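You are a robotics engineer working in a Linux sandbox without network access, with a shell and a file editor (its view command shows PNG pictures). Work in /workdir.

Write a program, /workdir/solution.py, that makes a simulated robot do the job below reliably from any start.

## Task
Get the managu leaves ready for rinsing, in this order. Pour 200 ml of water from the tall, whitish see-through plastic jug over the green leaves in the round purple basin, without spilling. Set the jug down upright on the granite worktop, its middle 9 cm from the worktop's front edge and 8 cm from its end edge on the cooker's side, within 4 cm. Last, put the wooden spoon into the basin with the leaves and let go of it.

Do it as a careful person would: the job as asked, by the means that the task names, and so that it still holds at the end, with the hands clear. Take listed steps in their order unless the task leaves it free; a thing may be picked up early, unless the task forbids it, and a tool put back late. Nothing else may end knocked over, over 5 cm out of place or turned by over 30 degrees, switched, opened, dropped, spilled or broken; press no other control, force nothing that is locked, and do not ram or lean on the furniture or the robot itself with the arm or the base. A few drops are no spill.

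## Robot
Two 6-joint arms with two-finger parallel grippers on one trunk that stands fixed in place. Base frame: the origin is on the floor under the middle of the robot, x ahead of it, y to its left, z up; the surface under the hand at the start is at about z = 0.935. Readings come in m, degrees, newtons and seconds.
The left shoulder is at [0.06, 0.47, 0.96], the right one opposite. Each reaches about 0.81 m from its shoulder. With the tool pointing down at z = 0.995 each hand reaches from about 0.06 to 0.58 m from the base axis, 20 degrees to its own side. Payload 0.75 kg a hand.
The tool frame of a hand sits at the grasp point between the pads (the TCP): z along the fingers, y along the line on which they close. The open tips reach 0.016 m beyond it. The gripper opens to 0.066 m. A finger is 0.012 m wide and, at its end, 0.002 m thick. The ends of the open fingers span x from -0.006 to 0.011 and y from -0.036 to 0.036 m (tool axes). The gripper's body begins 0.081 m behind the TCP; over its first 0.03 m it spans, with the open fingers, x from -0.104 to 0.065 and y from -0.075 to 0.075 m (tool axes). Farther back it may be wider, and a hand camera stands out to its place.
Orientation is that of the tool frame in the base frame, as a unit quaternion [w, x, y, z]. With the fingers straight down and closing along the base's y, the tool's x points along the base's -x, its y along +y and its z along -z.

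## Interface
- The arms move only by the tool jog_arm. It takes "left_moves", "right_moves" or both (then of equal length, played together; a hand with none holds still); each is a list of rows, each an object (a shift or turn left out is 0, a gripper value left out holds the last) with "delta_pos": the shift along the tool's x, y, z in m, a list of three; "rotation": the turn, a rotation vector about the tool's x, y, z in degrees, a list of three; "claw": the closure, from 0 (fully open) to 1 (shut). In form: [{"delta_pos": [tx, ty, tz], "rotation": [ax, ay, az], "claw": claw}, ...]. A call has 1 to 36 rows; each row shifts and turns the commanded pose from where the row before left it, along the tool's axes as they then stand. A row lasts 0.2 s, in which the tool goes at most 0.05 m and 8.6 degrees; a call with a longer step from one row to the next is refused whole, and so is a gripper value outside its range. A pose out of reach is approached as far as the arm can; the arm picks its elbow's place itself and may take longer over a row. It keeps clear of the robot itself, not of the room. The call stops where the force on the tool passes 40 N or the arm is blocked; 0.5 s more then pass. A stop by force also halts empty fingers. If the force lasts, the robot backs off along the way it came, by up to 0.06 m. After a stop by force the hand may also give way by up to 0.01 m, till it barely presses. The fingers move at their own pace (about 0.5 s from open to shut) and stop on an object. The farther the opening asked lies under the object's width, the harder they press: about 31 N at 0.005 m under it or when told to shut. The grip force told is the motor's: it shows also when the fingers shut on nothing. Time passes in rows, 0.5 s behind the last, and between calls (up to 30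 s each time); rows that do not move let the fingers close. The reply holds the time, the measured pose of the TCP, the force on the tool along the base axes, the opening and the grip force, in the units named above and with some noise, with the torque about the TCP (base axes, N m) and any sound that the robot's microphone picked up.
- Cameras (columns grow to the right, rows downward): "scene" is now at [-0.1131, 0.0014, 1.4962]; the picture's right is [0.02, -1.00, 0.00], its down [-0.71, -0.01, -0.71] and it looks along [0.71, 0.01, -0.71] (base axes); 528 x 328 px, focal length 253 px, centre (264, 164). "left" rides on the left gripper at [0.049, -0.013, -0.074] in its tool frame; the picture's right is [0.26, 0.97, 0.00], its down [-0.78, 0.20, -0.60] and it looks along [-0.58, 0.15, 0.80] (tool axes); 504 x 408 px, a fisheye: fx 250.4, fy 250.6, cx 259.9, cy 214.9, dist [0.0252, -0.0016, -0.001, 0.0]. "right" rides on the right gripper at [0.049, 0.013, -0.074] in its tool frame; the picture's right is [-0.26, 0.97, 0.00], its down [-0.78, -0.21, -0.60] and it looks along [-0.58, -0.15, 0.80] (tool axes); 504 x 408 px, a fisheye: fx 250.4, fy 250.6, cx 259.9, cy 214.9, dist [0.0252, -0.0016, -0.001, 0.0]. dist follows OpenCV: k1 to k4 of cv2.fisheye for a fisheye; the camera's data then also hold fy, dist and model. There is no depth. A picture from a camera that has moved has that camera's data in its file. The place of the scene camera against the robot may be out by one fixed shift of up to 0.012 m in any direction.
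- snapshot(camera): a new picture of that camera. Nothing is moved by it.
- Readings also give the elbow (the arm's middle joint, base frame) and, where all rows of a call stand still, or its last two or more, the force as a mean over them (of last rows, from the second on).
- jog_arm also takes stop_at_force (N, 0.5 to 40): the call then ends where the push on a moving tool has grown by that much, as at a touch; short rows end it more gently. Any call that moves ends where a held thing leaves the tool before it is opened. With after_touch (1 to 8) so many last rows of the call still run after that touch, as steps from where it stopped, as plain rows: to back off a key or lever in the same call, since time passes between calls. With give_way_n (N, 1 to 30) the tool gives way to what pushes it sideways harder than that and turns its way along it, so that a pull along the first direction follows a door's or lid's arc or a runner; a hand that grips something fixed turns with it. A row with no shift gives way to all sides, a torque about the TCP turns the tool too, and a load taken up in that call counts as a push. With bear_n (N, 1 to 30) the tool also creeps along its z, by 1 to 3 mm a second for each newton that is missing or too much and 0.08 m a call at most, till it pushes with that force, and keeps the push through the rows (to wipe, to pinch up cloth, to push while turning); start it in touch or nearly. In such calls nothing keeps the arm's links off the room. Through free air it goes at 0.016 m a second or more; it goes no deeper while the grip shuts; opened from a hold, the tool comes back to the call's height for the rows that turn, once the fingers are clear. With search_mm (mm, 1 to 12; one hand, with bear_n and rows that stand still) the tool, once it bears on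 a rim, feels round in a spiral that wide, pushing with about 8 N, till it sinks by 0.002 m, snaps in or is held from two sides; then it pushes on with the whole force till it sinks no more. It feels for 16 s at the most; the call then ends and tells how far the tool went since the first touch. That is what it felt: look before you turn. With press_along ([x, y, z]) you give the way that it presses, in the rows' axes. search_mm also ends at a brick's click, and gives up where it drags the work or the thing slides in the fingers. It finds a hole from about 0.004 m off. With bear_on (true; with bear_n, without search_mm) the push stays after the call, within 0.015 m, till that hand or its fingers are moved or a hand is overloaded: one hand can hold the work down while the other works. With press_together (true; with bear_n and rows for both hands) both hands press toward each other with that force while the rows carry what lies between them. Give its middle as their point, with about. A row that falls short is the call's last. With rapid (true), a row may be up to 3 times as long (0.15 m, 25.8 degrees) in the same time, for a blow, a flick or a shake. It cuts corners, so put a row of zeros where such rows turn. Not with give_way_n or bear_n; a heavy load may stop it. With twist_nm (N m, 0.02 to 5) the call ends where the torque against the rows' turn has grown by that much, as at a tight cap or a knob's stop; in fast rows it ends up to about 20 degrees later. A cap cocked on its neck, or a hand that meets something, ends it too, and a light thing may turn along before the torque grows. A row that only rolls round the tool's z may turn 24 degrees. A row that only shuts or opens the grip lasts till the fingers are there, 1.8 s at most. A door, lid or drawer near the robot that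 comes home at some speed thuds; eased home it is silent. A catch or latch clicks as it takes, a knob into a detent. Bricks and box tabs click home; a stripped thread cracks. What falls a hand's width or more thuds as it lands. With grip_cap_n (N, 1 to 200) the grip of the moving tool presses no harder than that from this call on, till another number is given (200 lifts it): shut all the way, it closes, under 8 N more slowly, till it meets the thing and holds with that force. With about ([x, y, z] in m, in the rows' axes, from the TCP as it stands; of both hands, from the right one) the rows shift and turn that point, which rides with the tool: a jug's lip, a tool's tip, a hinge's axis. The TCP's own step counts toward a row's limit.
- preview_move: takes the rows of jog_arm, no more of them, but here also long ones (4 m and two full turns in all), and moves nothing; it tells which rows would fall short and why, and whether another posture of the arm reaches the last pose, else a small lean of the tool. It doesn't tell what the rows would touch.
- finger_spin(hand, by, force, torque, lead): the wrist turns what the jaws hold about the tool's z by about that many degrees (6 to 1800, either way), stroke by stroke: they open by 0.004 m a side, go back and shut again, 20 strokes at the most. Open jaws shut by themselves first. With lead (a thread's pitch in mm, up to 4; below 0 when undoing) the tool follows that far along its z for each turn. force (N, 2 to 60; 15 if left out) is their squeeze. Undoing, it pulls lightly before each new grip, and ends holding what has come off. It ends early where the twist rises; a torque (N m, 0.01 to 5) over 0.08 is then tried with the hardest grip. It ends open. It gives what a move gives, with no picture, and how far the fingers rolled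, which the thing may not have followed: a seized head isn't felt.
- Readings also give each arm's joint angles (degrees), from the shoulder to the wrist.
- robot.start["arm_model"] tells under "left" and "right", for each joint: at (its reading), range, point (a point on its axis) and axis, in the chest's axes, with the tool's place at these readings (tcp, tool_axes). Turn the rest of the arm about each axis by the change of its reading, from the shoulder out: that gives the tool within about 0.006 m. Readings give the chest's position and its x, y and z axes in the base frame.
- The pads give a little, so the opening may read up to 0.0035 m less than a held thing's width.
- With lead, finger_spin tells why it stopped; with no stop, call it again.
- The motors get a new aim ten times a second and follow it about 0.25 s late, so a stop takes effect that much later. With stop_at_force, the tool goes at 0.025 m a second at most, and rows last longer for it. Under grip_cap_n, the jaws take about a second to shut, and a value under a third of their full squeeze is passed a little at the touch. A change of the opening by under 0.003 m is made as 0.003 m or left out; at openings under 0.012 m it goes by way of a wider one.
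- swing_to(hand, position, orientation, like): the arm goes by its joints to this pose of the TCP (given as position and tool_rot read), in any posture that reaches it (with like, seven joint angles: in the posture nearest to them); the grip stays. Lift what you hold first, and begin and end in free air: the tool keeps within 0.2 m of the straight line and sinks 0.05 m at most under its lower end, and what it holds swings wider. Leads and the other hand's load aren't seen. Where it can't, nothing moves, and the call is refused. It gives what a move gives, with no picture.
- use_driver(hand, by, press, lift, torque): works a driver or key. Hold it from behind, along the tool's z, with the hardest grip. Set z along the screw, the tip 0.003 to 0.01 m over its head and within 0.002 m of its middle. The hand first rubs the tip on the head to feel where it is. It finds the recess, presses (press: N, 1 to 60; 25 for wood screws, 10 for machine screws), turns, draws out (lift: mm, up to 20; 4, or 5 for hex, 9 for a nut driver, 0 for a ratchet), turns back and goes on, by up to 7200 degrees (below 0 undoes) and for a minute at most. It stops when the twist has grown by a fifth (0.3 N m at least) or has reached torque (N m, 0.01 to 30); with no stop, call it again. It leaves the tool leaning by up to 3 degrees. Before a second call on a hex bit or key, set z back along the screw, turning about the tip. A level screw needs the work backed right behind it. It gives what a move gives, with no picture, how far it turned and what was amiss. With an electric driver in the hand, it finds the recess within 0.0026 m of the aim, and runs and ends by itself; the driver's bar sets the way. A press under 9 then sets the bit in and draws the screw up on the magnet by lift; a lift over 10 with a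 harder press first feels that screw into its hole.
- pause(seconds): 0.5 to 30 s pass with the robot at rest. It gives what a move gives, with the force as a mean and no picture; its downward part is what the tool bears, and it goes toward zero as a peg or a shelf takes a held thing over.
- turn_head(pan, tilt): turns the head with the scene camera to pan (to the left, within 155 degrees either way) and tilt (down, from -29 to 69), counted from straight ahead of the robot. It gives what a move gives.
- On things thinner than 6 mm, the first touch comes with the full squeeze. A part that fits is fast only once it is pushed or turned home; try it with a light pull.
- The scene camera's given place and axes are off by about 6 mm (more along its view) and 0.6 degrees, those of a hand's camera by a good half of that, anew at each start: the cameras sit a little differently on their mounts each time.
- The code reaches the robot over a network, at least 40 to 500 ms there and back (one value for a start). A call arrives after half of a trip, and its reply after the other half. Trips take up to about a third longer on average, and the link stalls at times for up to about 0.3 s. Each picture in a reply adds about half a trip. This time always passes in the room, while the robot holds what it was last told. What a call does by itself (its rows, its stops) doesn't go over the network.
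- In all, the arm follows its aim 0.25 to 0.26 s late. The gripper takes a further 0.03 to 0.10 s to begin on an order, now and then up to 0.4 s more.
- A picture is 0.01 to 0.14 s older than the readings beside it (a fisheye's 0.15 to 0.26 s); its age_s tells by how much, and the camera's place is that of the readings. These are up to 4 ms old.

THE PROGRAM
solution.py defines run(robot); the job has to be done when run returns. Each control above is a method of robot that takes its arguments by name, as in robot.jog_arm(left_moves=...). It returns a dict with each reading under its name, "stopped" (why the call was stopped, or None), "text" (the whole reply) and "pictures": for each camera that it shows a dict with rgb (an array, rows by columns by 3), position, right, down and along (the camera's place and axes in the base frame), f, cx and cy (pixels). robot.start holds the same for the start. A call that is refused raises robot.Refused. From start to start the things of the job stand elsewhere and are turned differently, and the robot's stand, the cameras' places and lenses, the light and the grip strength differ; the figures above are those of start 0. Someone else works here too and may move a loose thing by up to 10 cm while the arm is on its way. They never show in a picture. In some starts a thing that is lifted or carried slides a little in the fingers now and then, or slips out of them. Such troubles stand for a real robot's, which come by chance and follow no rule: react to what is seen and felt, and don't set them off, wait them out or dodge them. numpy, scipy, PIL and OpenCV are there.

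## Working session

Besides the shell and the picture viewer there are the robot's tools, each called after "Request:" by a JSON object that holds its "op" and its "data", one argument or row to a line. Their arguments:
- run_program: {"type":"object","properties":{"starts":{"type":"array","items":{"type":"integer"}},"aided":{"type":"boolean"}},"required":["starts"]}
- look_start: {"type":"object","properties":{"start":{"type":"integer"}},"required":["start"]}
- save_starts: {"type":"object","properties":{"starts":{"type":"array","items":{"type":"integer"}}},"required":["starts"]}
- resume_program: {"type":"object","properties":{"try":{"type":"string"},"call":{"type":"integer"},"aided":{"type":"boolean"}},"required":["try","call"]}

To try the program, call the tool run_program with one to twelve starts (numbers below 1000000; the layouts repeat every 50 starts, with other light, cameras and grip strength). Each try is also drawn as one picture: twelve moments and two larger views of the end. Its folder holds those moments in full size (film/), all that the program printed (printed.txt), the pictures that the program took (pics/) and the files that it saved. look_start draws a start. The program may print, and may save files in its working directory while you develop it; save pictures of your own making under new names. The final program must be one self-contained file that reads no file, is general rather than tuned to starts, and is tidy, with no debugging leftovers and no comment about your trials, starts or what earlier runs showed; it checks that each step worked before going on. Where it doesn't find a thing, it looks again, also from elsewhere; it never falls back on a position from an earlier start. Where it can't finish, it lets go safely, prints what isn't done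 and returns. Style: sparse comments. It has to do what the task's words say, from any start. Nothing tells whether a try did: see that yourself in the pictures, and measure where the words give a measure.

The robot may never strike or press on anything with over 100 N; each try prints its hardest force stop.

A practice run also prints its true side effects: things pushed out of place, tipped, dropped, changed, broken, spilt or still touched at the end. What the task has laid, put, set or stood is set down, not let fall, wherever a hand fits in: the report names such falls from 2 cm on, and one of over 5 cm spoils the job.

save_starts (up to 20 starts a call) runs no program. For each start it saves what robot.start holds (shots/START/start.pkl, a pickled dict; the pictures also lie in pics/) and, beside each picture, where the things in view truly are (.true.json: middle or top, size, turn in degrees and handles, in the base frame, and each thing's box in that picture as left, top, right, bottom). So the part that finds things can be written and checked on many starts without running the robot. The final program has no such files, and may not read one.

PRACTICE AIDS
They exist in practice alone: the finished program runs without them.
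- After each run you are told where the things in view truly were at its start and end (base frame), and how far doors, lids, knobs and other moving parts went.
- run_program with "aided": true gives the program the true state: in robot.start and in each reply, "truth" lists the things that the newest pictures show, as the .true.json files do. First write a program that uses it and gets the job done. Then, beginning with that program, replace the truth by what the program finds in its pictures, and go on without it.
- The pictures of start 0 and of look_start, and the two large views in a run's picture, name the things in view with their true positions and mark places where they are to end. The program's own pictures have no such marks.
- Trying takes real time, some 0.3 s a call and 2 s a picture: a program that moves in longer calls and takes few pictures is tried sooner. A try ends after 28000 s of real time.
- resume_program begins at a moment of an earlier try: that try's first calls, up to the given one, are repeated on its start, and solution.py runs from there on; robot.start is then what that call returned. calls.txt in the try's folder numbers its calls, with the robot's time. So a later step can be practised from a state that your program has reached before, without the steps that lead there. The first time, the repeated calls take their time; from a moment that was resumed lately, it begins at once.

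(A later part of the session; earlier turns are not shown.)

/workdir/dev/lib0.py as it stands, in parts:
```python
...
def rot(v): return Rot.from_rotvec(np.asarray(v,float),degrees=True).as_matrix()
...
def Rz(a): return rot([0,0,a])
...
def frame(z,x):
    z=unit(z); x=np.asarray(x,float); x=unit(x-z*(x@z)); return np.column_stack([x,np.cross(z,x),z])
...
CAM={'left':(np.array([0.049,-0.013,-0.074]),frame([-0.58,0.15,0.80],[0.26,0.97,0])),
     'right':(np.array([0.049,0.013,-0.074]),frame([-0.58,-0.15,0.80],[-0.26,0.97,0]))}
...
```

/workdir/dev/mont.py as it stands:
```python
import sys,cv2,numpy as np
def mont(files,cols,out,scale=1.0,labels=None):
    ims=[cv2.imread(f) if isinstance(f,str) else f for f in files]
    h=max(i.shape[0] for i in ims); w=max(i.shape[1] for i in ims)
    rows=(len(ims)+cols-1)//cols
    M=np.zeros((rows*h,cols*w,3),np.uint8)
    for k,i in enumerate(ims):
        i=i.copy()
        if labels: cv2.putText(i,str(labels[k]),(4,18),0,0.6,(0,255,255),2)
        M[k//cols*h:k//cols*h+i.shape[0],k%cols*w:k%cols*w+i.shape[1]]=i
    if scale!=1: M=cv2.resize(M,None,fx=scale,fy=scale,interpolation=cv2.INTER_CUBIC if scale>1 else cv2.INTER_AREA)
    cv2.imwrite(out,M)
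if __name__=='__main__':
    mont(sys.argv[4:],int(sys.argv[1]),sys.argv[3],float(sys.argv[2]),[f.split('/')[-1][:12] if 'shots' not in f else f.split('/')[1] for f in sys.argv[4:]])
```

View /workdir/dev/m1.png

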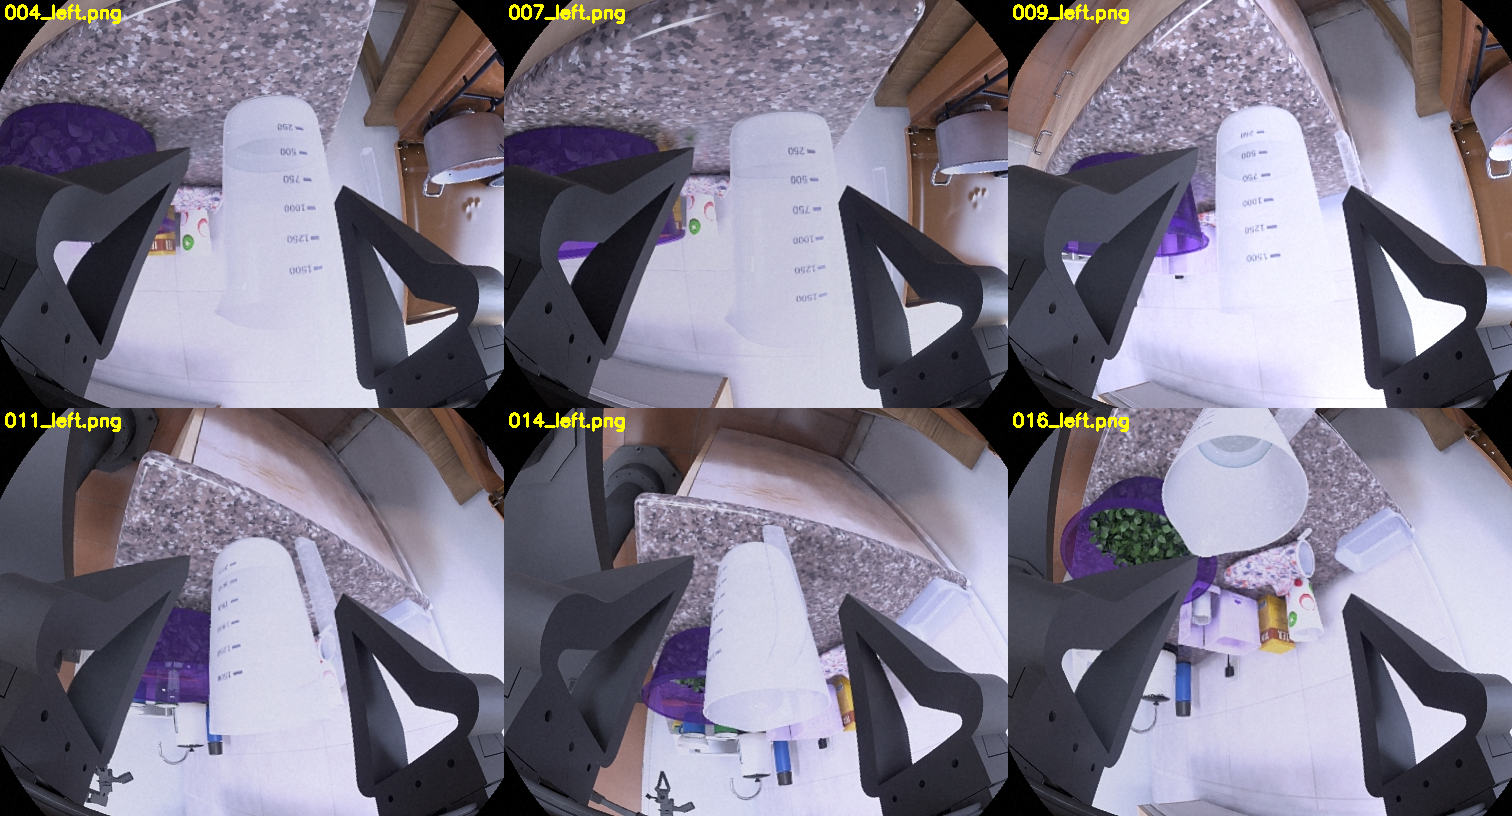

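```bash
cd /workdir; cat > dev/enh.py <<'E'
import cv2,numpy as np
def enh(img,box,z,lo=None,hi=None,blur=0.0):
    x0,y0,x1,y1=box; a=img[y0:y1,x0:x1].astype(np.float32)
    if blur: a=cv2.GaussianBlur(a,(0,0),blur)
    if lo is not None: a=(a-lo)/(hi-lo)*255
    return cv2.resize(np.clip(a,0,255).astype(np.uint8),None,fx=z,fy=z,interpolation=cv2.INTER_CUBIC)
E
python3 -c "
import cv2,numpy as np,sys
sys.path.insert(0,'dev')
from mont import mont
from enh import enh
r=lambda n:cv2.imread('runs/004_start0/pics/%03d_left.png'%n)
mont([enh(r(4),(200,80,400,350),2.6,170,255,.6),enh(r(14),(180,100,380,370),2.6,170,255,.6),enh(r(16),(130,0,330,270),2.6,150,255,.6)],3,'dev/a.png')"
```

```text
(no output)
```

View /workdir/dev/a.png

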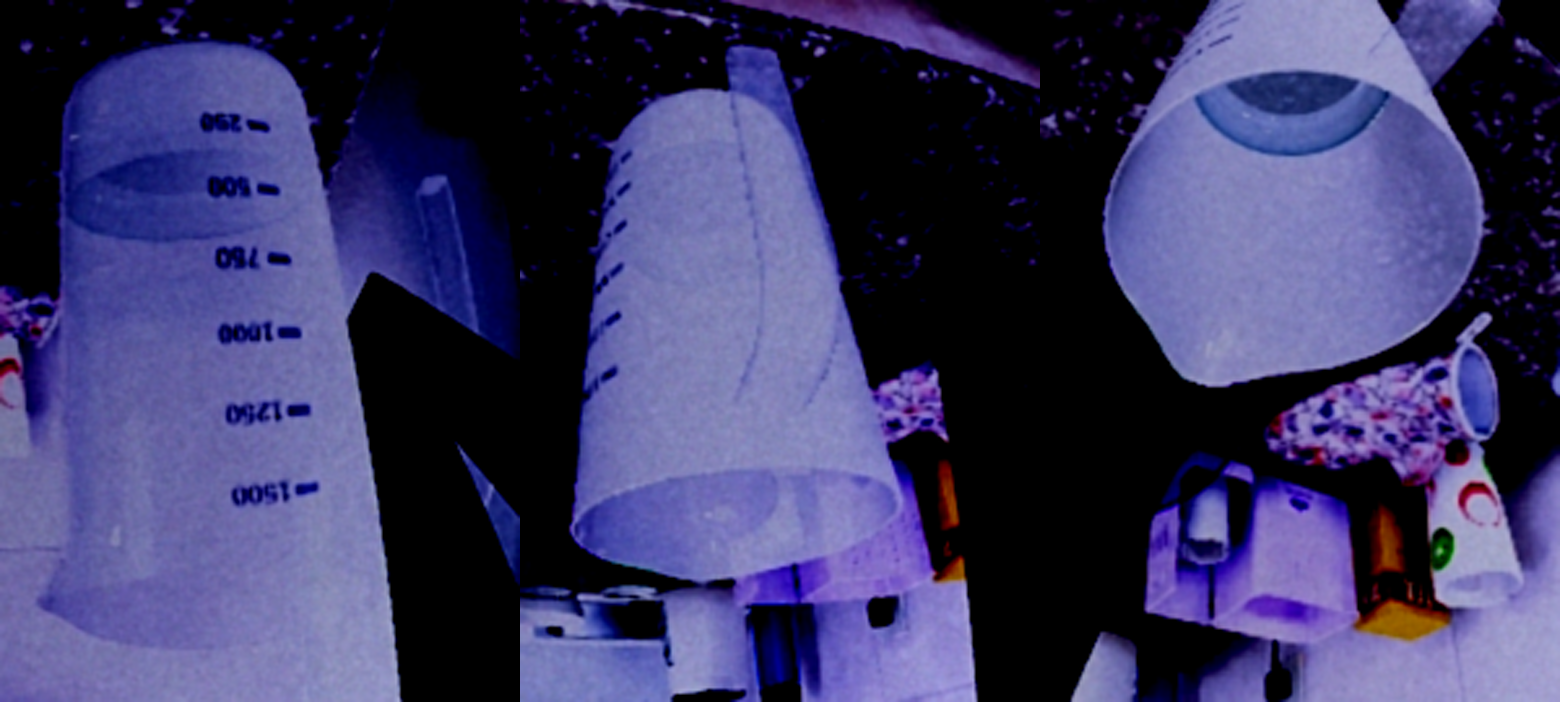

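```bash
cd /workdir; cat > dev/cam.py <<'E'
exec(open('/workdir/dev/lib0.py').read())
import json,sys
sys.path.insert(0,'/workdir/dev')
from mont import mont
class Cam:
    def __init__(s,d):
        s.d=d; s.p=np.array(d['position'],float); s.R=frame(d['along'],d['right'])
        s.f=d['f']; s.fy=d.get('fy',d['f']); s.c=np.array([d['cx'],d['cy']]); s.k=d.get('dist'); s.rgb=d.get('rgb')
    def moved(s,dp,dr):
        import copy
        c=copy.copy(s); c.p=s.p+dp; c.R=rot(dr)@s.R; return c
    def proj(s,P):
        X=(np.asarray(P)-s.p)@s.R
        if s.k is None: xy=X[...,:2]/np.maximum(X[...,2:],1e-3)
        else:
            r=np.maximum(np.hypot(X[...,0],X[...,1]),1e-9); t=np.arctan2(r,X[...,2]); t2=t*t; k=s.k
            xy=X[...,:2]*(t*(1+t2*(k[0]+t2*(k[1]+t2*(k[2]+t2*k[3]))))/r)[...,None]
        return xy*[s.f,s.fy]+s.c
    def ray(s,uv):
        xy=(np.asarray(uv,float)-s.c)/[s.f,s.fy]
        if s.k is None: X=np.concatenate([xy,np.ones(xy.shape[:-1]+(1,))],-1)
        else:
            td=np.maximum(np.linalg.norm(xy,axis=-1),1e-9); t=td.copy(); k=s.k
            for _ in range(6):
                t2=t*t; t=td/(1+t2*(k[0]+t2*(k[1]+t2*(k[2]+t2*k[3]))))
            X=np.concatenate([xy*(np.sin(t)/td)[...,None],np.cos(t)[...,None]],-1)
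        X=X@s.R.T
        return X/np.linalg.norm(X,axis=-1,keepdims=True)
    def onz(s,uv,z):
        r=s.ray(uv); return s.p+r*((z-s.p[2])/r[...,2:])
def load(f):
    d=json.load(open(f[:-4]+'.json')); d['rgb']=cv2.imread(f)[...,::-1].copy(); return Cam(d)
def draw(cam,polys,z=3,box=None,img=None,cols=None):
    img=cam.rgb if img is None else img
    x0,y0,x1,y1=box or (0,0,img.shape[1],img.shape[0])
    a=cv2.resize(np.ascontiguousarray(img[y0:y1,x0:x1,::-1]),None,fx=z,fy=z,interpolation=cv2.INTER_CUBIC)
    for i,P in enumerate(polys):
        uv=(cam.proj(P)-[x0,y0]+0.5)*z-0.5
        for u in uv: cv2.circle(a,(int(u[0]*16),int(u[1]*16)),16,(cols[i] if cols else (0,0,255)),-1,cv2.LINE_AA,4)
    return a
E
cat > dev/t.py <<'E'
exec(open('dev/cam.py').read())
def jug(c,yaw,r0=.048,r1=.062,sp=.014):
    R=Rz(yaw); o=np.array([c[0],c[1],.935])+R@[0.096-r1-sp,0,0]
    a=np.radians(np.arange(0,360,8.))
    circ=lambda r,z:np.c_[r*np.cos(a),r*np.sin(a),0*a+z]
    hx=-(0.192-r1-sp)
    z=np.linspace(.06,.19,14)
    P=[circ(r0,0),circ(r1,.212),np.array([[r1+sp,0,.212]]),np.c_[0*z+hx,0*z,z]]
    return [p@R.T+o for p in P]
out=[]
for f,box,z in [('runs/004_start0/pics/000_scene.png',(100,70,220,190),4.3),('runs/003_start0/pics/004_left.png',(130,0,388,258),2),('runs/004_start0/pics/004_left.png',(160,80,418,338),2),('runs/004_start0/pics/011_left.png',(160,100,418,358),2),('runs/004_start0/pics/014_left.png',(160,100,418,358),2),('runs/004_start0/pics/016_left.png',(130,0,388,258),2)]:
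    c=load(f); out.append(draw(c,jug([.469,.314],-86),z,box))
mont(out,3,'dev/a.png')
E
python3 dev/t.py
```

```text
(no output)
```

View /workdir/dev/a.png

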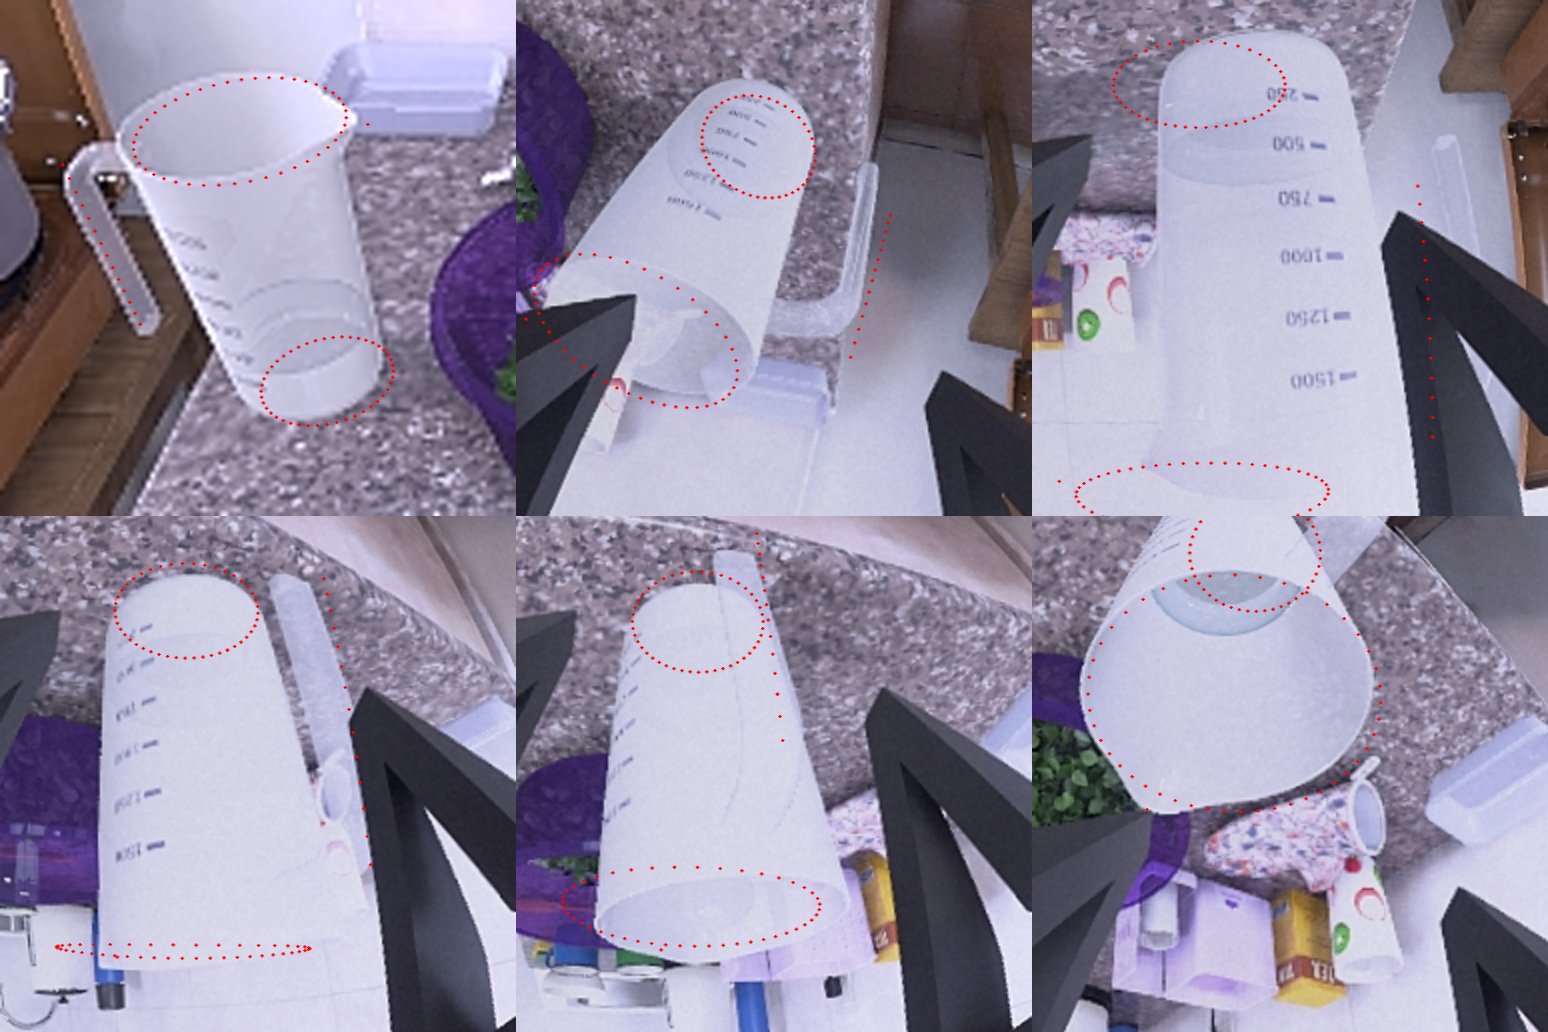

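```bash
cd /workdir; cat > dev/wt.py <<'E'
# worktop corner (front edge x, end edge y) per start from truth
import json,os
def things(s):
    T={}
    for c in ('scene','left','right'):
        for t in json.load(open(f'/workdir/shots/{s%50}/pics/000_{c}.true.json'))['things']:
            T.setdefault(t['name'],t)
    return T
def corner(s):
    T=things(s)
    if 'granite worktop' in T:
        t=T['granite worktop']['top']; return (round(t[0]-.32,3),round(t[1]+.56,3))
    k=T['kettle']['centre']; return (round(k[0]-.39,2),round(k[1]+1.003,2))
if __name__=='__main__':
    for s in range(40):
        T=things(s); k=T.get('kettle',{}).get('centre'); print(s,corner(s),k,'granite worktop' in T, sorted(set(T)-{'plastic jug','purple basin','granite worktop','wooden spoon','sponge','enamel mug','cereal bowl','kettle switch','kettle lid','kettle'}))
E
python3 dev/wt.py | head -40
```

```text
0 (0.29, 0.38) [0.68, -0.623, 1.049] True []Traceback (most recent call last):
  File "/workdir/dev/wt.py", line 16, in <module>
    T=things(s); k=T.get('kettle',{}).get('centre'); print(s,corner(s),k,'granite worktop' in T, sorted(set(T)-{'plastic jug','purple basin','granite worktop','wooden spoon','sponge','enamel mug','cereal bowl','kettle switch','kettle lid','kettle'}))
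                                                             ~~~~~~^^^
  File "/workdir/dev/wt.py", line 13, in corner
    k=T['kettle']['centre']; return (round(k[0]-.39,2),round(k[1]+1.003,2))
      ~^^^^^^^^^^
KeyError: 'kettle'
```

```bash
cd /workdir; python3 -c "
import sys; sys.path.insert(0,'dev')
from wt import *
for s in (1,2,3,4,7): print(s,{k:v.get('centre',v.get('top')) for k,v in things(s).items()})
"
```

```text
1 {'plastic jug': [0.439, 0.196, 1.041], 'purple basin': [0.425, -0.081, 0.993], 'wooden spoon': [0.45, -0.3, 0.943], 'enamel mug': [0.4, -0.45, 0.975], 'sponge': [0.36, -0.57, 0.951], 'cereal bowl': [0.41, -0.71, 0.969], 'kettle switch': [0.583, -0.697, 0.973], 'kettle lid': [0.681, -0.645, 1.15], 'small burner cap': [0.451, 0.738, 0.83], 'front right ring knob': [0.317, 0.69, 0.767]}
2 {'plastic jug': [0.389, 0.277, 1.041], 'purple basin': [0.424, -0.047, 0.993], 'wooden spoon': [0.45, -0.25, 0.943], 'sponge': [0.36, -0.52, 0.951], 'enamel mug': [0.4, -0.4, 0.975], 'cereal bowl': [0.41, -0.66, 0.969], 'kettle switch': [0.583, -0.647, 0.973], 'kettle lid': [0.681, -0.595, 1.15], 'kettle': [0.68, -0.623, 1.049]}
3 {'plastic jug': [0.448, 0.217, 1.041], 'purple basin': [0.394, -0.076, 0.993], 'granite worktop': [0.61, -0.28, 0.935], 'wooden spoon': [0.428, -0.28, 0.943], 'enamel mug': [0.4, -0.5, 0.975], 'sponge': [0.36, -0.62, 0.951], 'cereal bowl': [0.41, -0.76, 0.969], 'small burner cap': [0.451, 0.688, 0.83], 'front right ring knob': [0.317, 0.64, 0.767], 'kettle switch': [0.583, -0.747, 0.973], 'kettle lid': [0.681, -0.695, 1.15]}
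4 {'plastic jug': [0.439, 0.272, 1.041], 'purple basin': [0.387, 0.002, 0.993], 'granite worktop': [0.56, -0.18, 0.935], 'wooden spoon': [0.392, -0.239, 0.943], 'sponge': [0.31, -0.52, 0.951], 'enamel mug': [0.35, -0.4, 0.975], 'cereal bowl': [0.36, -0.66, 0.969], 'kettle switch': [0.533, -0.647, 0.973], 'kettle lid': [0.631, -0.595, 1.15], 'kettle': [0.63, -0.623, 1.049], 'kettle base': [0.63, -0.592, 0.946], 'top counter drawer': [0.487, -0.472, 0.765]}
7 {'plastic jug': [0.531, 0.245, 1.041], 'purple basin': [0.458, -0.1, 0.993], 'wooden spoon': [0.5, -0.3, 0.943], 'enamel mug': [0.45, -0.45, 0.975], 'sponge': [0.41, -0.57, 0.951], 'cereal bowl': [0.46, -0.71, 0.969], 'kettle switch': [0.633, -0.697, 0.973]}
```

```bash
cd /workdir; cat > dev/wt.py <<'E'
import json,os
def things(s):
    T={}
    for c in ('scene','left','right'):
        for t in json.load(open(f'/workdir/shots/{s%50}/pics/000_{c}.true.json'))['things']:
            T.setdefault(t['name'],t)
    return T
def corner(s):
    T=things(s)
    if 'granite worktop' in T:
        t=T['granite worktop']['top']; return (round(t[0]-.32,3),round(t[1]+.56,3))
    k=T['sponge']['centre']; return (round(k[0]-.07,2),round(k[1]+.9,2))
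if __name__=='__main__':
    import numpy as np
    for s in range(40):
        T=things(s); c=corner(s); j=T['plastic jug']; b=T['purple basin']['centre']
        a=np.radians(j['yaw']); o=np.array(j['centre'][:2])+0.022*np.array([np.cos(a),np.sin(a)]); h=o-.11*np.array([np.cos(a),np.sin(a)])
        print(s,c,'jug axis',o.round(3),'rel',(o-c).round(2),'yaw',j['yaw'],'handle',h.round(2),'d_sh %.2f'%np.hypot(h[0]-.06,h[1]-.47),'basin rel',(np.array(b[:2])-c).round(2),'dL %.2f dR %.2f'%(np.hypot(b[0]-.06,b[1]-.47),np.hypot(b[0]-.06,b[1]+.47)),'gap %.3f'%(np.hypot(*(o-b[:2]))-.133-.057))
E
python3 dev/wt.py; python3 dev/mont.py 4 0.75 dev/m1.png shots/{1..8}/pics/000_left.png
```

```text
0 (0.29, 0.38) jug axis [0.471 0.292] rel [ 0.18 -0.09] yaw -86.0 handle [0.46 0.4 ] d_sh 0.41 basin rel [ 0.15 -0.34] dL 0.57 dR 0.64 gap 0.065
1 (0.29, 0.33) jug axis [0.417 0.194] rel [ 0.13 -0.14] yaw -176.0 handle [0.53 0.2 ] d_sh 0.54 basin rel [ 0.14 -0.41] dL 0.66 dR 0.53 gap 0.086
2 (0.29, 0.38) jug axis [0.411 0.273] rel [ 0.12 -0.11] yaw -11.0 handle [0.3  0.29] d_sh 0.30 basin rel [ 0.13 -0.43] dL 0.63 dR 0.56 gap 0.130
3 (0.29, 0.28) jug axis [0.428 0.226] rel [ 0.14 -0.05] yaw 157.0 handle [0.53 0.18] d_sh 0.55 basin rel [ 0.1  -0.36] dL 0.64 dR 0.52 gap 0.113
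4 (0.24, 0.38) jug axis [0.461 0.276] rel [ 0.22 -0.1 ] yaw 10.0 handle [0.35 0.26] d_sh 0.36 basin rel [ 0.15 -0.38] dL 0.57 dR 0.57 gap 0.094
5 (0.29, 0.38) jug axis [0.584 0.309] rel [ 0.29 -0.07] yaw -19.0 handle [0.48 0.34] d_sh 0.44 basin rel [ 0.18 -0.33] dL 0.59 dR 0.66 gap 0.094
6 (0.29, 0.38) jug axis [0.55  0.285] rel [ 0.26 -0.09] yaw -89.0 handle [0.55 0.39] d_sh 0.49 basin rel [ 0.18 -0.33] dL 0.59 dR 0.66 gap 0.060
7 (0.34, 0.33) jug axis [0.553 0.249] rel [ 0.21 -0.08] yaw 11.0 handle [0.44 0.23] d_sh 0.45 basin rel [ 0.12 -0.43] dL 0.70 dR 0.54 gap 0.172
8 (0.34, 0.38) jug axis [0.562 0.324] rel [ 0.22 -0.06] yaw 81.0 handle [0.55 0.22] d_sh 0.55 basin rel [ 0.18 -0.33] dL 0.63 dR 0.69 gap 0.089
9 (0.29, 0.33) jug axis [0.47  0.235] rel [ 0.18 -0.1 ] yaw -124.0 handle [0.53 0.33] d_sh 0.49 basin rel [ 0.13 -0.38] dL 0.63 dR 0.56 gap 0.098
10 (0.24, 0.38) jug axis [0.456 0.326] rel [ 0.22 -0.05] yaw 9.0 handle [0.35 0.31] d_sh 0.33 basin rel [ 0.12 -0.39] dL 0.57 dR 0.55 gap 0.161
11 (0.29, 0.33) jug axis [0.483 0.233] rel [ 0.19 -0.1 ] yaw -72.0 handle [0.45 0.34] d_sh 0.41 basin rel [ 0.18 -0.33] dL 0.63 dR 0.62 gap 0.046
12 (0.29, 0.43) jug axis [0.383 0.327] rel [ 0.09 -0.1 ] yaw -89.0 handle [0.38 0.44] d_sh 0.32 basin rel [ 0.18 -0.33] dL 0.56 dR 0.70 gap 0.057
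13 (0.29, 0.38) jug axis [0.544 0.321] rel [ 0.25 -0.06] yaw 176.0 handle [0.65 0.31] d_sh 0.61 basin rel [ 0.11 -0.39] dL 0.59 dR 0.57 gap 0.175
14 (0.24, 0.23) jug axis [0.422 0.139] rel [ 0.18 -0.09] yaw -136.0 handle [0.5  0.22] d_sh 0.51 basin rel [ 0.13 -0.36] dL 0.67 dR 0.46 gap 0.080
15 (0.29, 0.38) jug axis [0.469 0.306] rel [ 0.18 -0.07] yaw 0.0 handle [0.36 0.31] d_sh 0.34 basin rel [ 0.17 -0.33] dL 0.58 dR 0.65 gap 0.064
16 (0.29, 0.38) jug axis [0.502 0.256] rel [ 0.21 -0.12] yaw -120.0 handle [0.56 0.35] d_sh 0.51 basin rel [ 0.15 -0.4 ] dL 0.62 dR 0.58 gap 0.099
17 (0.29, 0.28) jug axis [0.359 0.188] rel [ 0.07 -0.09] yaw -83.0 handle [0.35 0.3 ] d_sh 0.33 basin rel [ 0.14 -0.38] dL 0.68 dR 0.53 gap 0.105
18 (0.24, 0.38) jug axis [0.405 0.288] rel [ 0.17 -0.09] yaw -172.0 handle [0.51 0.3 ] d_sh 0.48 basin rel [ 0.18 -0.33] dL 0.56 dR 0.63 gap 0.052
19 (0.34, 0.33) jug axis [0.506 0.22 ] rel [ 0.17 -0.11] yaw 180.0 handle [0.62 0.22] d_sh 0.61 basin rel [ 0.15 -0.33] dL 0.64 dR 0.64 gap 0.029
20 (0.44, 0.33) jug axis [0.527 0.248] rel [ 0.09 -0.08] yaw 168.0 handle [0.64 0.22] d_sh 0.63 basin rel [ 0.11 -0.35] dL 0.69 dR 0.67 gap 0.079
21 (0.29, 0.33) jug axis [0.534 0.262] rel [ 0.24 -0.07] yaw -169.0 handle [0.64 0.28] d_sh 0.61 basin rel [ 0.11 -0.35] dL 0.60 dR 0.56 gap 0.123
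22 (0.29, 0.43) jug axis [0.47  0.335] rel [ 0.18 -0.09] yaw -108.0 handle [0.5  0.44] d_sh 0.45 basin rel [ 0.18 -0.33] dL 0.56 dR 0.70 gap 0.048
23 (0.29, 0.28) jug axis [0.429 0.197] rel [ 0.14 -0.08] yaw 20.0 handle [0.33 0.16] d_sh 0.41 basin rel [ 0.18 -0.33] dL 0.67 dR 0.59 gap 0.064
24 (0.24, 0.33) jug axis [0.288 0.285] rel [ 0.05 -0.04] yaw 90.0 handle [0.29 0.18] d_sh 0.37 basin rel [ 0.16 -0.34] dL 0.59 dR 0.57 gap 0.129
25 (0.29, 0.38) jug axis [0.483 0.27 ] rel [ 0.19 -0.11] yaw -53.0 handle [0.42 0.36] d_sh 0.37 basin rel [ 0.12 -0.37] dL 0.58 dR 0.59 gap 0.085
26 (0.24, 0.38) jug axis [0.493 0.31 ] rel [ 0.25 -0.07] yaw -170.0 handle [0.6  0.33] d_sh 0.56 basin rel [ 0.18 -0.33] dL 0.56 dR 0.63 gap 0.082
27 (0.24, 0.23) jug axis [0.364 0.128] rel [ 0.12 -0.1 ] yaw -175.0 handle [0.47 0.14] d_sh 0.53 basin rel [ 0.18 -0.33] dL 0.68 dR 0.52 gap 0.049
28 (0.34, 0.33) jug axis [0.596 0.262] rel [ 0.26 -0.07] yaw 17.0 handle [0.49 0.23] d_sh 0.49 basin rel [ 0.13 -0.34] dL 0.63 dR 0.61 gap 0.114
29 (0.39, 0.38) jug axis [0.515 0.264] rel [ 0.12 -0.12] yaw -1.0 handle [0.41 0.27] d_sh 0.40 basin rel [ 0.11 -0.36] dL 0.63 dR 0.66 gap 0.056
30 (0.34, 0.33) jug axis [0.503 0.233] rel [ 0.16 -0.1 ] yaw -81.0 handle [0.49 0.34] d_sh 0.45 basin rel [ 0.17 -0.43] dL 0.73 dR 0.58 gap 0.143
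31 (0.34, 0.33) jug axis [0.396 0.231] rel [ 0.06 -0.1 ] yaw -93.0 handle [0.4  0.34] d_sh 0.37 basin rel [ 0.12 -0.39] dL 0.66 dR 0.58 gap 0.107
32 (0.34, 0.33) jug axis [0.506 0.22 ] rel [ 0.17 -0.11] yaw 180.0 handle [0.62 0.22] d_sh 0.61 basin rel [ 0.15 -0.33] dL 0.64 dR 0.64 gap 0.026
33 (0.29, 0.28) jug axis [0.413 0.179] rel [ 0.12 -0.1 ] yaw -100.0 handle [0.43 0.29] d_sh 0.41 basin rel [ 0.17 -0.37] dL 0.68 dR 0.55 gap 0.079
34 (0.24, 0.33) jug axis [0.34 0.26] rel [ 0.1  -0.07] yaw -172.0 handle [0.45 0.28] d_sh 0.44 basin rel [ 0.18 -0.33] dL 0.60 dR 0.59 gap 0.086
35 (0.29, 0.43) jug axis [0.429 0.376] rel [ 0.14 -0.05] yaw -171.0 handle [0.54 0.39] d_sh 0.48 basin rel [ 0.18 -0.33] dL 0.56 dR 0.70 gap 0.092
36 (0.29, 0.38) jug axis [0.443 0.291] rel [ 0.15 -0.09] yaw 6.0 handle [0.33 0.28] d_sh 0.33 basin rel [ 0.18 -0.33] dL 0.59 dR 0.66 gap 0.056
37 (0.29, 0.33) jug axis [0.542 0.277] rel [ 0.25 -0.05] yaw 97.0 handle [0.56 0.17] d_sh 0.58 basin rel [ 0.16 -0.33] dL 0.61 dR 0.61 gap 0.099
38 (0.29, 0.43) jug axis [0.437 0.31 ] rel [ 0.15 -0.12] yaw 1.0 handle [0.33 0.31] d_sh 0.31 basin rel [ 0.12 -0.39] dL 0.55 dR 0.62 gap 0.079
39 (0.39, 0.38) jug axis [0.535 0.245] rel [ 0.14 -0.13] yaw -109.0 handle [0.57 0.35] d_sh 0.52 basin rel [ 0.15 -0.38] dL 0.67 dR 0.67 gap 0.051
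```

View /workdir/dev/m1.png

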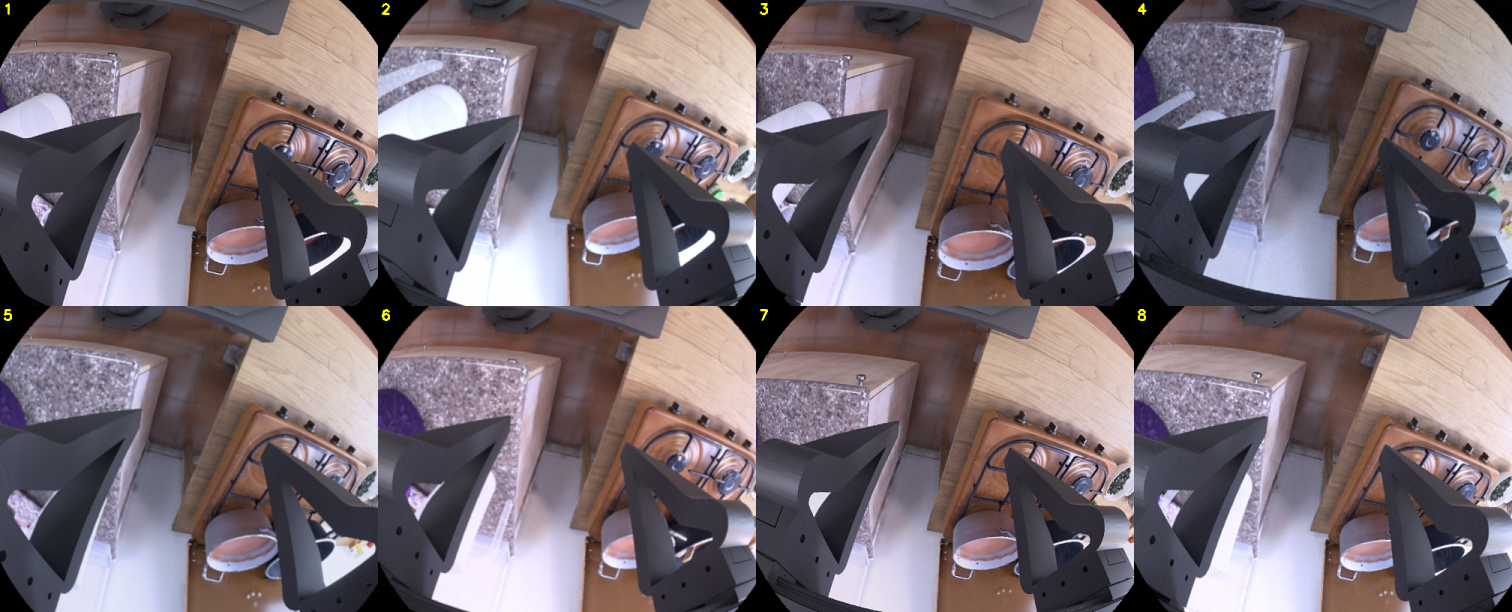

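```bash
cd /workdir; cat > dev/gmap.py <<'E'
exec(open('/workdir/dev/cam.py').read())
from wt import corner
from scipy.optimize import least_squares
RES=0.001; X0,X1,Y0,Y1=-0.03,0.62,-0.75,0.04
gx,gy=np.meshgrid(np.arange(X0,X1,RES),np.arange(Y0,Y1,RES),indexing='ij')
sift=cv2.SIFT_create(contrastThreshold=0.02)
def ortho(c,co):
    P=np.dstack([gx+co[0],gy+co[1],0*gx+.935]); uv=c.proj(P).astype(np.float32)
    o=cv2.remap(c.rgb,uv[...,0],uv[...,1],cv2.INTER_CUBIC)
    d=P-c.p; n=np.linalg.norm(d,axis=-1); ok=(d@c.R[:,2]/n>0.45)&(-d[...,2]/n>0.33)&(n<0.6 if c.k is not None else True)
    o[~ok]=0
    return o
def feats(c,co):
    o=ortho(c,co); g=cv2.cvtColor(o,cv2.COLOR_RGB2GRAY)
    k,d=sift.detectAndCompute(g,None)
    if not k: return np.zeros((0,2)),np.zeros((0,2)),np.zeros((0,128),np.float32)
    xy=np.array([[X0+a.pt[1]*RES,Y0+a.pt[0]*RES] for a in k]); keep=np.array([a.size<14 for a in k])
    uv=c.proj(np.c_[xy+co,0*xy[:,0]+.935])
    return xy[keep],uv[keep],d[keep]
bf=cv2.BFMatcher()
def match(A,B,maxd=0.07):
    if len(A[0])<10 or len(B[0])<10: return np.zeros((0,2),int)
    m=bf.knnMatch(A[2],B[2],k=2); m=np.array([[a.queryIdx,a.trainIdx] for a,b in m if a.distance<0.8*b.distance]).reshape(-1,2)
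    m=m[np.linalg.norm(A[0][m[:,0]]-B[0][m[:,1]],axis=1)<maxd]
    if len(m)<12: return np.zeros((0,2),int)
    H,inl=cv2.findHomography(A[0][m[:,0]],B[0][m[:,1]],cv2.RANSAC,0.0012)
    if H is None or inl.sum()<12: return np.zeros((0,2),int)
    return m[inl.ravel()>0]
_M=None
def locate(c,s):
    global _M
    if _M is None: _M=pickle.load(open('/workdir/dev/gmap.pkl','rb'))
    co=np.array(corner(s)); x=np.zeros(6); c1=c
    for it in range(2):
        F=feats(c1,co); m=match(F,_M)
        if len(m)<15: return None
        P=np.c_[_M[0][m[:,1]]+co,np.full(len(m),.935)]; uv=F[1][m[:,0]]
        r=least_squares(lambda x:np.r_[(c.moved(x[:3],x[3:]).proj(P)-uv).ravel(),x[:3]/.05,x[3:]/20],x,loss='soft_l1',f_scale=.5,x_scale=[.001]*3+[.2]*3); x=r.x
        c1=c.moved(x[:3],x[3:])
    c1.n=len(m); c1.err=x; c1.rms=np.median(np.abs(r.fun)); c1.sd=np.sqrt(np.diag(np.linalg.inv(r.jac.T@r.jac)))*0.3
    return c1
def build(files):
    cams=[load(f) for f,s in files]; cos=[np.array(corner(s)) for f,s in files]; n=len(cams)
    x=np.zeros((n,6))
    for it in range(2):
        cur=[c.moved(a[:3],a[3:]) for c,a in zip(cams,x)]
        F=[feats(c,co) for c,co in zip(cur,cos)]
        E=[]
        for i in range(n):
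            for j in range(i):
                m=match(F[i],F[j])
                if len(m):
                    m=m[np.random.permutation(len(m))[:40]]; E.append((i,j,F[i][1][m[:,0]],F[j][1][m[:,1]]))
        print('pairs',len(E),np.bincount([e[0] for e in E]+[e[1] for e in E],minlength=n))
        def pt(i,a,uv): return cams[i].moved(a[:3],a[3:]).onz(uv,.935)[:,:2]-cos[i]
        for k in range(6):
            H=np.zeros((6*n,6*n)); g=np.zeros(6*n); tot=[]
            for i,j,a,b in E:
                pa,pb=pt(i,x[i],a),pt(j,x[j],b); r=(pa-pb).ravel()/.0005; tot.append(np.median(np.abs(r)))
                st=np.array([1e-4]*3+[1e-2]*3)
                J=np.array([(pt(i,x[i]+np.eye(6)[d]*st,a)-pa).ravel()/st[d] for d in range(6)]+[-(pt(j,x[j]+np.eye(6)[d]*st,b)-pb).ravel()/st[d] for d in range(6)]).T/.0005
                w=1/(1+(r/(1.5 if k>2 or it else 30))**2)*0.1; ix=np.r_[6*i:6*i+6,6*j:6*j+6]
                H[np.ix_(ix,ix)]+=J.T@(J*w[:,None]); g[ix]+=J.T@(r*w)
            pr=np.tile(1/np.array([.003]*3+[3]*3)**2,n)
            x-=np.linalg.solve(H+np.diag(pr),g+pr*x.ravel()).reshape(n,6)
        print('res',np.median(tot))
    return cams,cos,x
if __name__=='__main__':
    import glob
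    files=[(f'shots/{s}/pics/000_left.png',s) for s in range(0,40,2)]+[(f,0) for f in sorted(glob.glob('runs/004_start0/pics/*left.png'))[1:]]
    cams,cos,x=build(files)
    print((x*[1000,1000,1000,1,1,1]).round(1))
    pickle.dump((files,x),open('dev/ba.pkl','wb'))
    O=np.array([ortho(c.moved(a[:3],a[3:]),co) for c,a,co in zip(cams,x,cos)]).astype(np.float32)
    O[(O.max(-1)<5)]=np.nan
    cv2.imwrite('dev/a.png',np.nan_to_num(np.nanmedian(O,0))[::-1,::-1,::-1])
E
time python3 dev/gmap.py 2>&1 | tail -40
```

```text
/workdir/dev/gmap.py:76: RuntimeWarning: All-NaN slice encountered
  cv2.imwrite('dev/a.png',np.nan_to_num(np.nanmedian(O,0))[::-1,::-1,::-1])
[ WARN:0@48.037] global loadsave.cpp:1063 imwrite_ Unsupported depth image for selected encoder is fallbacked to CV_8U.
pairs 315 [24 25 25 25 25 25 24 25 24 25  4 25 12 25 24 24 24 24 25 26 25 24 24 24 25 25 23]
res 0.3781418996797459
pairs 314 [24 24 25 25 25 25 24 25 25 25  5 26 12 25 24 24 25 23 24 26 24 23 24 24 25 25 22]
res 0.371945785618194
[[-4.9  1.2 -2.2  2.1 -2.7 -4.6]
 [-1.7 -6.3 -0.1  4.6 -0.4  3.2]
 [-5.  -2.1  8.1  0.4 -0.2  1.6]
 [ 0.4  3.6  2.3 -2.7 -0.2  0.3]
 [ 0.  -1.6 -1.7 -0.2 -0.8  3.8]
 [10.2  2.2 -4.4  1.9  1.7  3.3]
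 [-4.6 -0.   3.2 -0.1 -0.8 -1.3]
 [ 0.2  7.4 -1.9 -1.   0.1 -2.6]
 [ 1.7 -2.5  0.6  2.2  1.7  2.4]
 [ 8.5  1.7 -6.7 -0.4  0.7  3. ]
 [ 3.  -2.6 -4.5  0.9 -1.6 -1.7]
 [ 6.4  1.6 -6.4 -1.1  1.3 -1. ]
 [-4.7  2.6  0.7  0.1  0.3 -4.8]
 [ 5.2 -4.9 -6.8  3.   0.2  2.5]
 [ 3.8 -8.9 -3.   2.6 -0.4  4.8]
 [ 1.3 -2.4 -5.6 -0.4 -1.2  3. ]
 [ 0.3  1.   1.6  0.6  0.  -0. ]
 [ 0.7  0.5  5.  -4.   2.6  3.8]
 [-1.9  1.3 -3.3 -0.4 -0.5  2.1]
 [ 0.9  0.7 -3.6  3.4 -0.3  0.3]
 [-1.7  1.1 -0.8  2.9 -3.9 -5. ]
 [-3.8 -2.3 -0.6  3.3 -2.3 -6. ]
 [-6.4 -3.4 -0.7  4.  -1.2 -6.1]
 [-1.8  3.5  0.5  4.6 -4.6 -3.7]
 [-3.   5.3  0.7  4.5 -4.  -3.5]
 [-2.2  3.5  1.   3.3 -3.7 -3.8]
 [-1.  -0.  -0.1  3.1 -4.3 -3.1]]
real	0m48.431s
user	1m4.213s
sys	0m2.715s
```

View /workdir/dev/a.png

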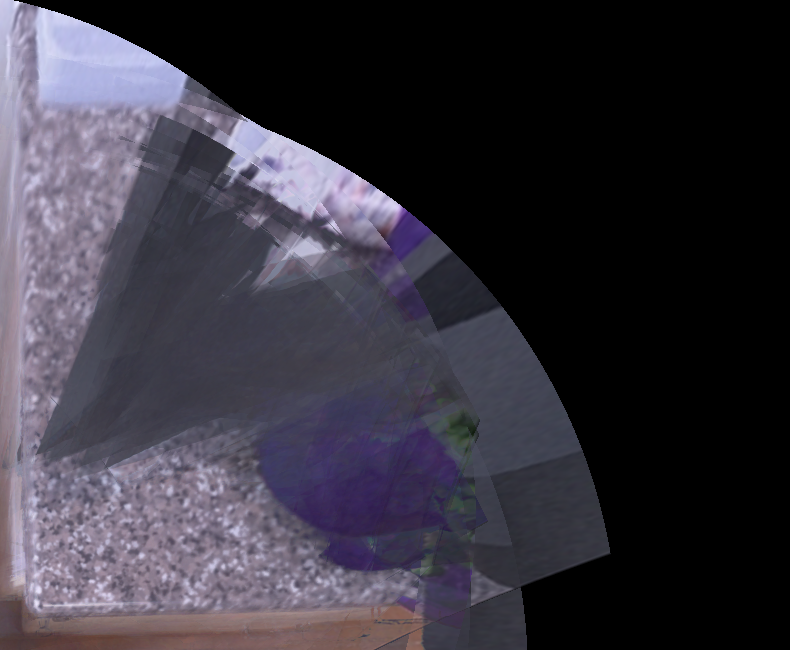

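```bash
cd /workdir; cat > dev/t.py <<'E'
exec(open('dev/gmap.py').read().split("if __name__")[0])
files,x=pickle.load(open('dev/ba.pkl','rb'))
cams=[load(f).moved(a[:3],a[3:]) for (f,s),a in zip(files,x)]
for (f,s),a in zip(files,x):
    if s==0:
        c=load(f); T=c.R@CAM['left'][1].T; tcp=c.p-T@CAM['left'][0]
        print(f[-12:],'tool-frame rot',(T.T@a[3:]).round(1),'tcp shift',((c.p+a[:3]+rot(a[3:])@(tcp-c.p)-tcp)*1000).round(1))
# map for locating further pictures
F=[feats(c,np.array(corner(s))) for c,(f,s) in zip(cams,files)]
keep=[]
for i in list(range(20,27)):
    good=set()
    for j in range(len(F)):
        if j!=i:
            m=match(F[i],F[j],0.002); good|=set(m[:,0])
    g=np.array(sorted(good)); keep.append((F[i][0][g],F[i][2][g]))
xy=np.vstack([k[0] for k in keep]); D=np.vstack([k[1] for k in keep])
_,u=np.unique(np.round(xy/0.002),axis=0,return_index=True)
pickle.dump((xy[u],None,D[u]),open('dev/gmap.pkl','wb')); print(len(u))
# slices of the jug in its symmetry plane and across it
c4=locate(load('runs/003_start0/pics/004_left.png'),0); print(c4.n,c4.err,c4.rms)
def plane(c,o,ex,ez,a0,a1,z0,z1,res=0.0004):
    A,Z=np.meshgrid(np.arange(a0,a1,res),np.arange(z1,z0,-res))
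    uv=c.proj(o+A[...,None]*ex+Z[...,None]*ez).astype(np.float32)
    im=cv2.remap(c.rgb,uv[...,0],uv[...,1],cv2.INTER_CUBIC)[...,::-1].astype(np.float32)
    im=np.clip((im-110)*1.8,0,255).astype(np.uint8)
    for a in np.arange(np.ceil(a0*100),a1*100):
        u=int((a/100-a0)/res); 
        for z in np.arange(np.ceil(z0*100),z1*100):
            cv2.circle(im,(u,int((z1-z/100)/res)),1,(0,0,255) if a%5==0 or z%5==0 else (0,160,0),-1)
    return im
o=np.array([.471+.007,.292+.012,.935]); ex=Rz(-86)@[1,0,0]
mont([plane(c,o,ex,np.array([0,0,1.]),-.13,.08,-.01,.23) for c in (c4,cams[21],cams[20])],3,'dev/a.png')
E
python3 dev/t.py
```

```text
000_left.png tool-frame rot [-2.1 -2.7  4.6] tcp shift [-0.5 -0.2  0.6]
002_left.png tool-frame rot [-2.2 -2.7  6. ] tcp shift [-0.2 -3.1  3.3]
004_left.png tool-frame rot [ 1.  -2.9  6.6] tcp shift [ -3.4 -10.6   2.9]
007_left.png tool-frame rot [ 2.2 -1.9  6.9] tcp shift [ -6.8 -12.8   0.9]
009_left.png tool-frame rot [-3.3 -1.4  6.6] tcp shift [-1.9  0.9  3.6]
011_left.png tool-frame rot [-3.4  2.   5.8] tcp shift [-3.7  5.8 -0.7]
014_left.png tool-frame rot [-2.8  2.5  5. ] tcp shift [-2.7  5.1 -1.1]
016_left.png tool-frame rot [-3.5 -0.   5. ] tcp shift [-0.6 -0.6  1.1]
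2422
289 [-0.004   0.0003 -0.0021  4.2029 -4.1503 -2.9758] 0.11197464618882691
```

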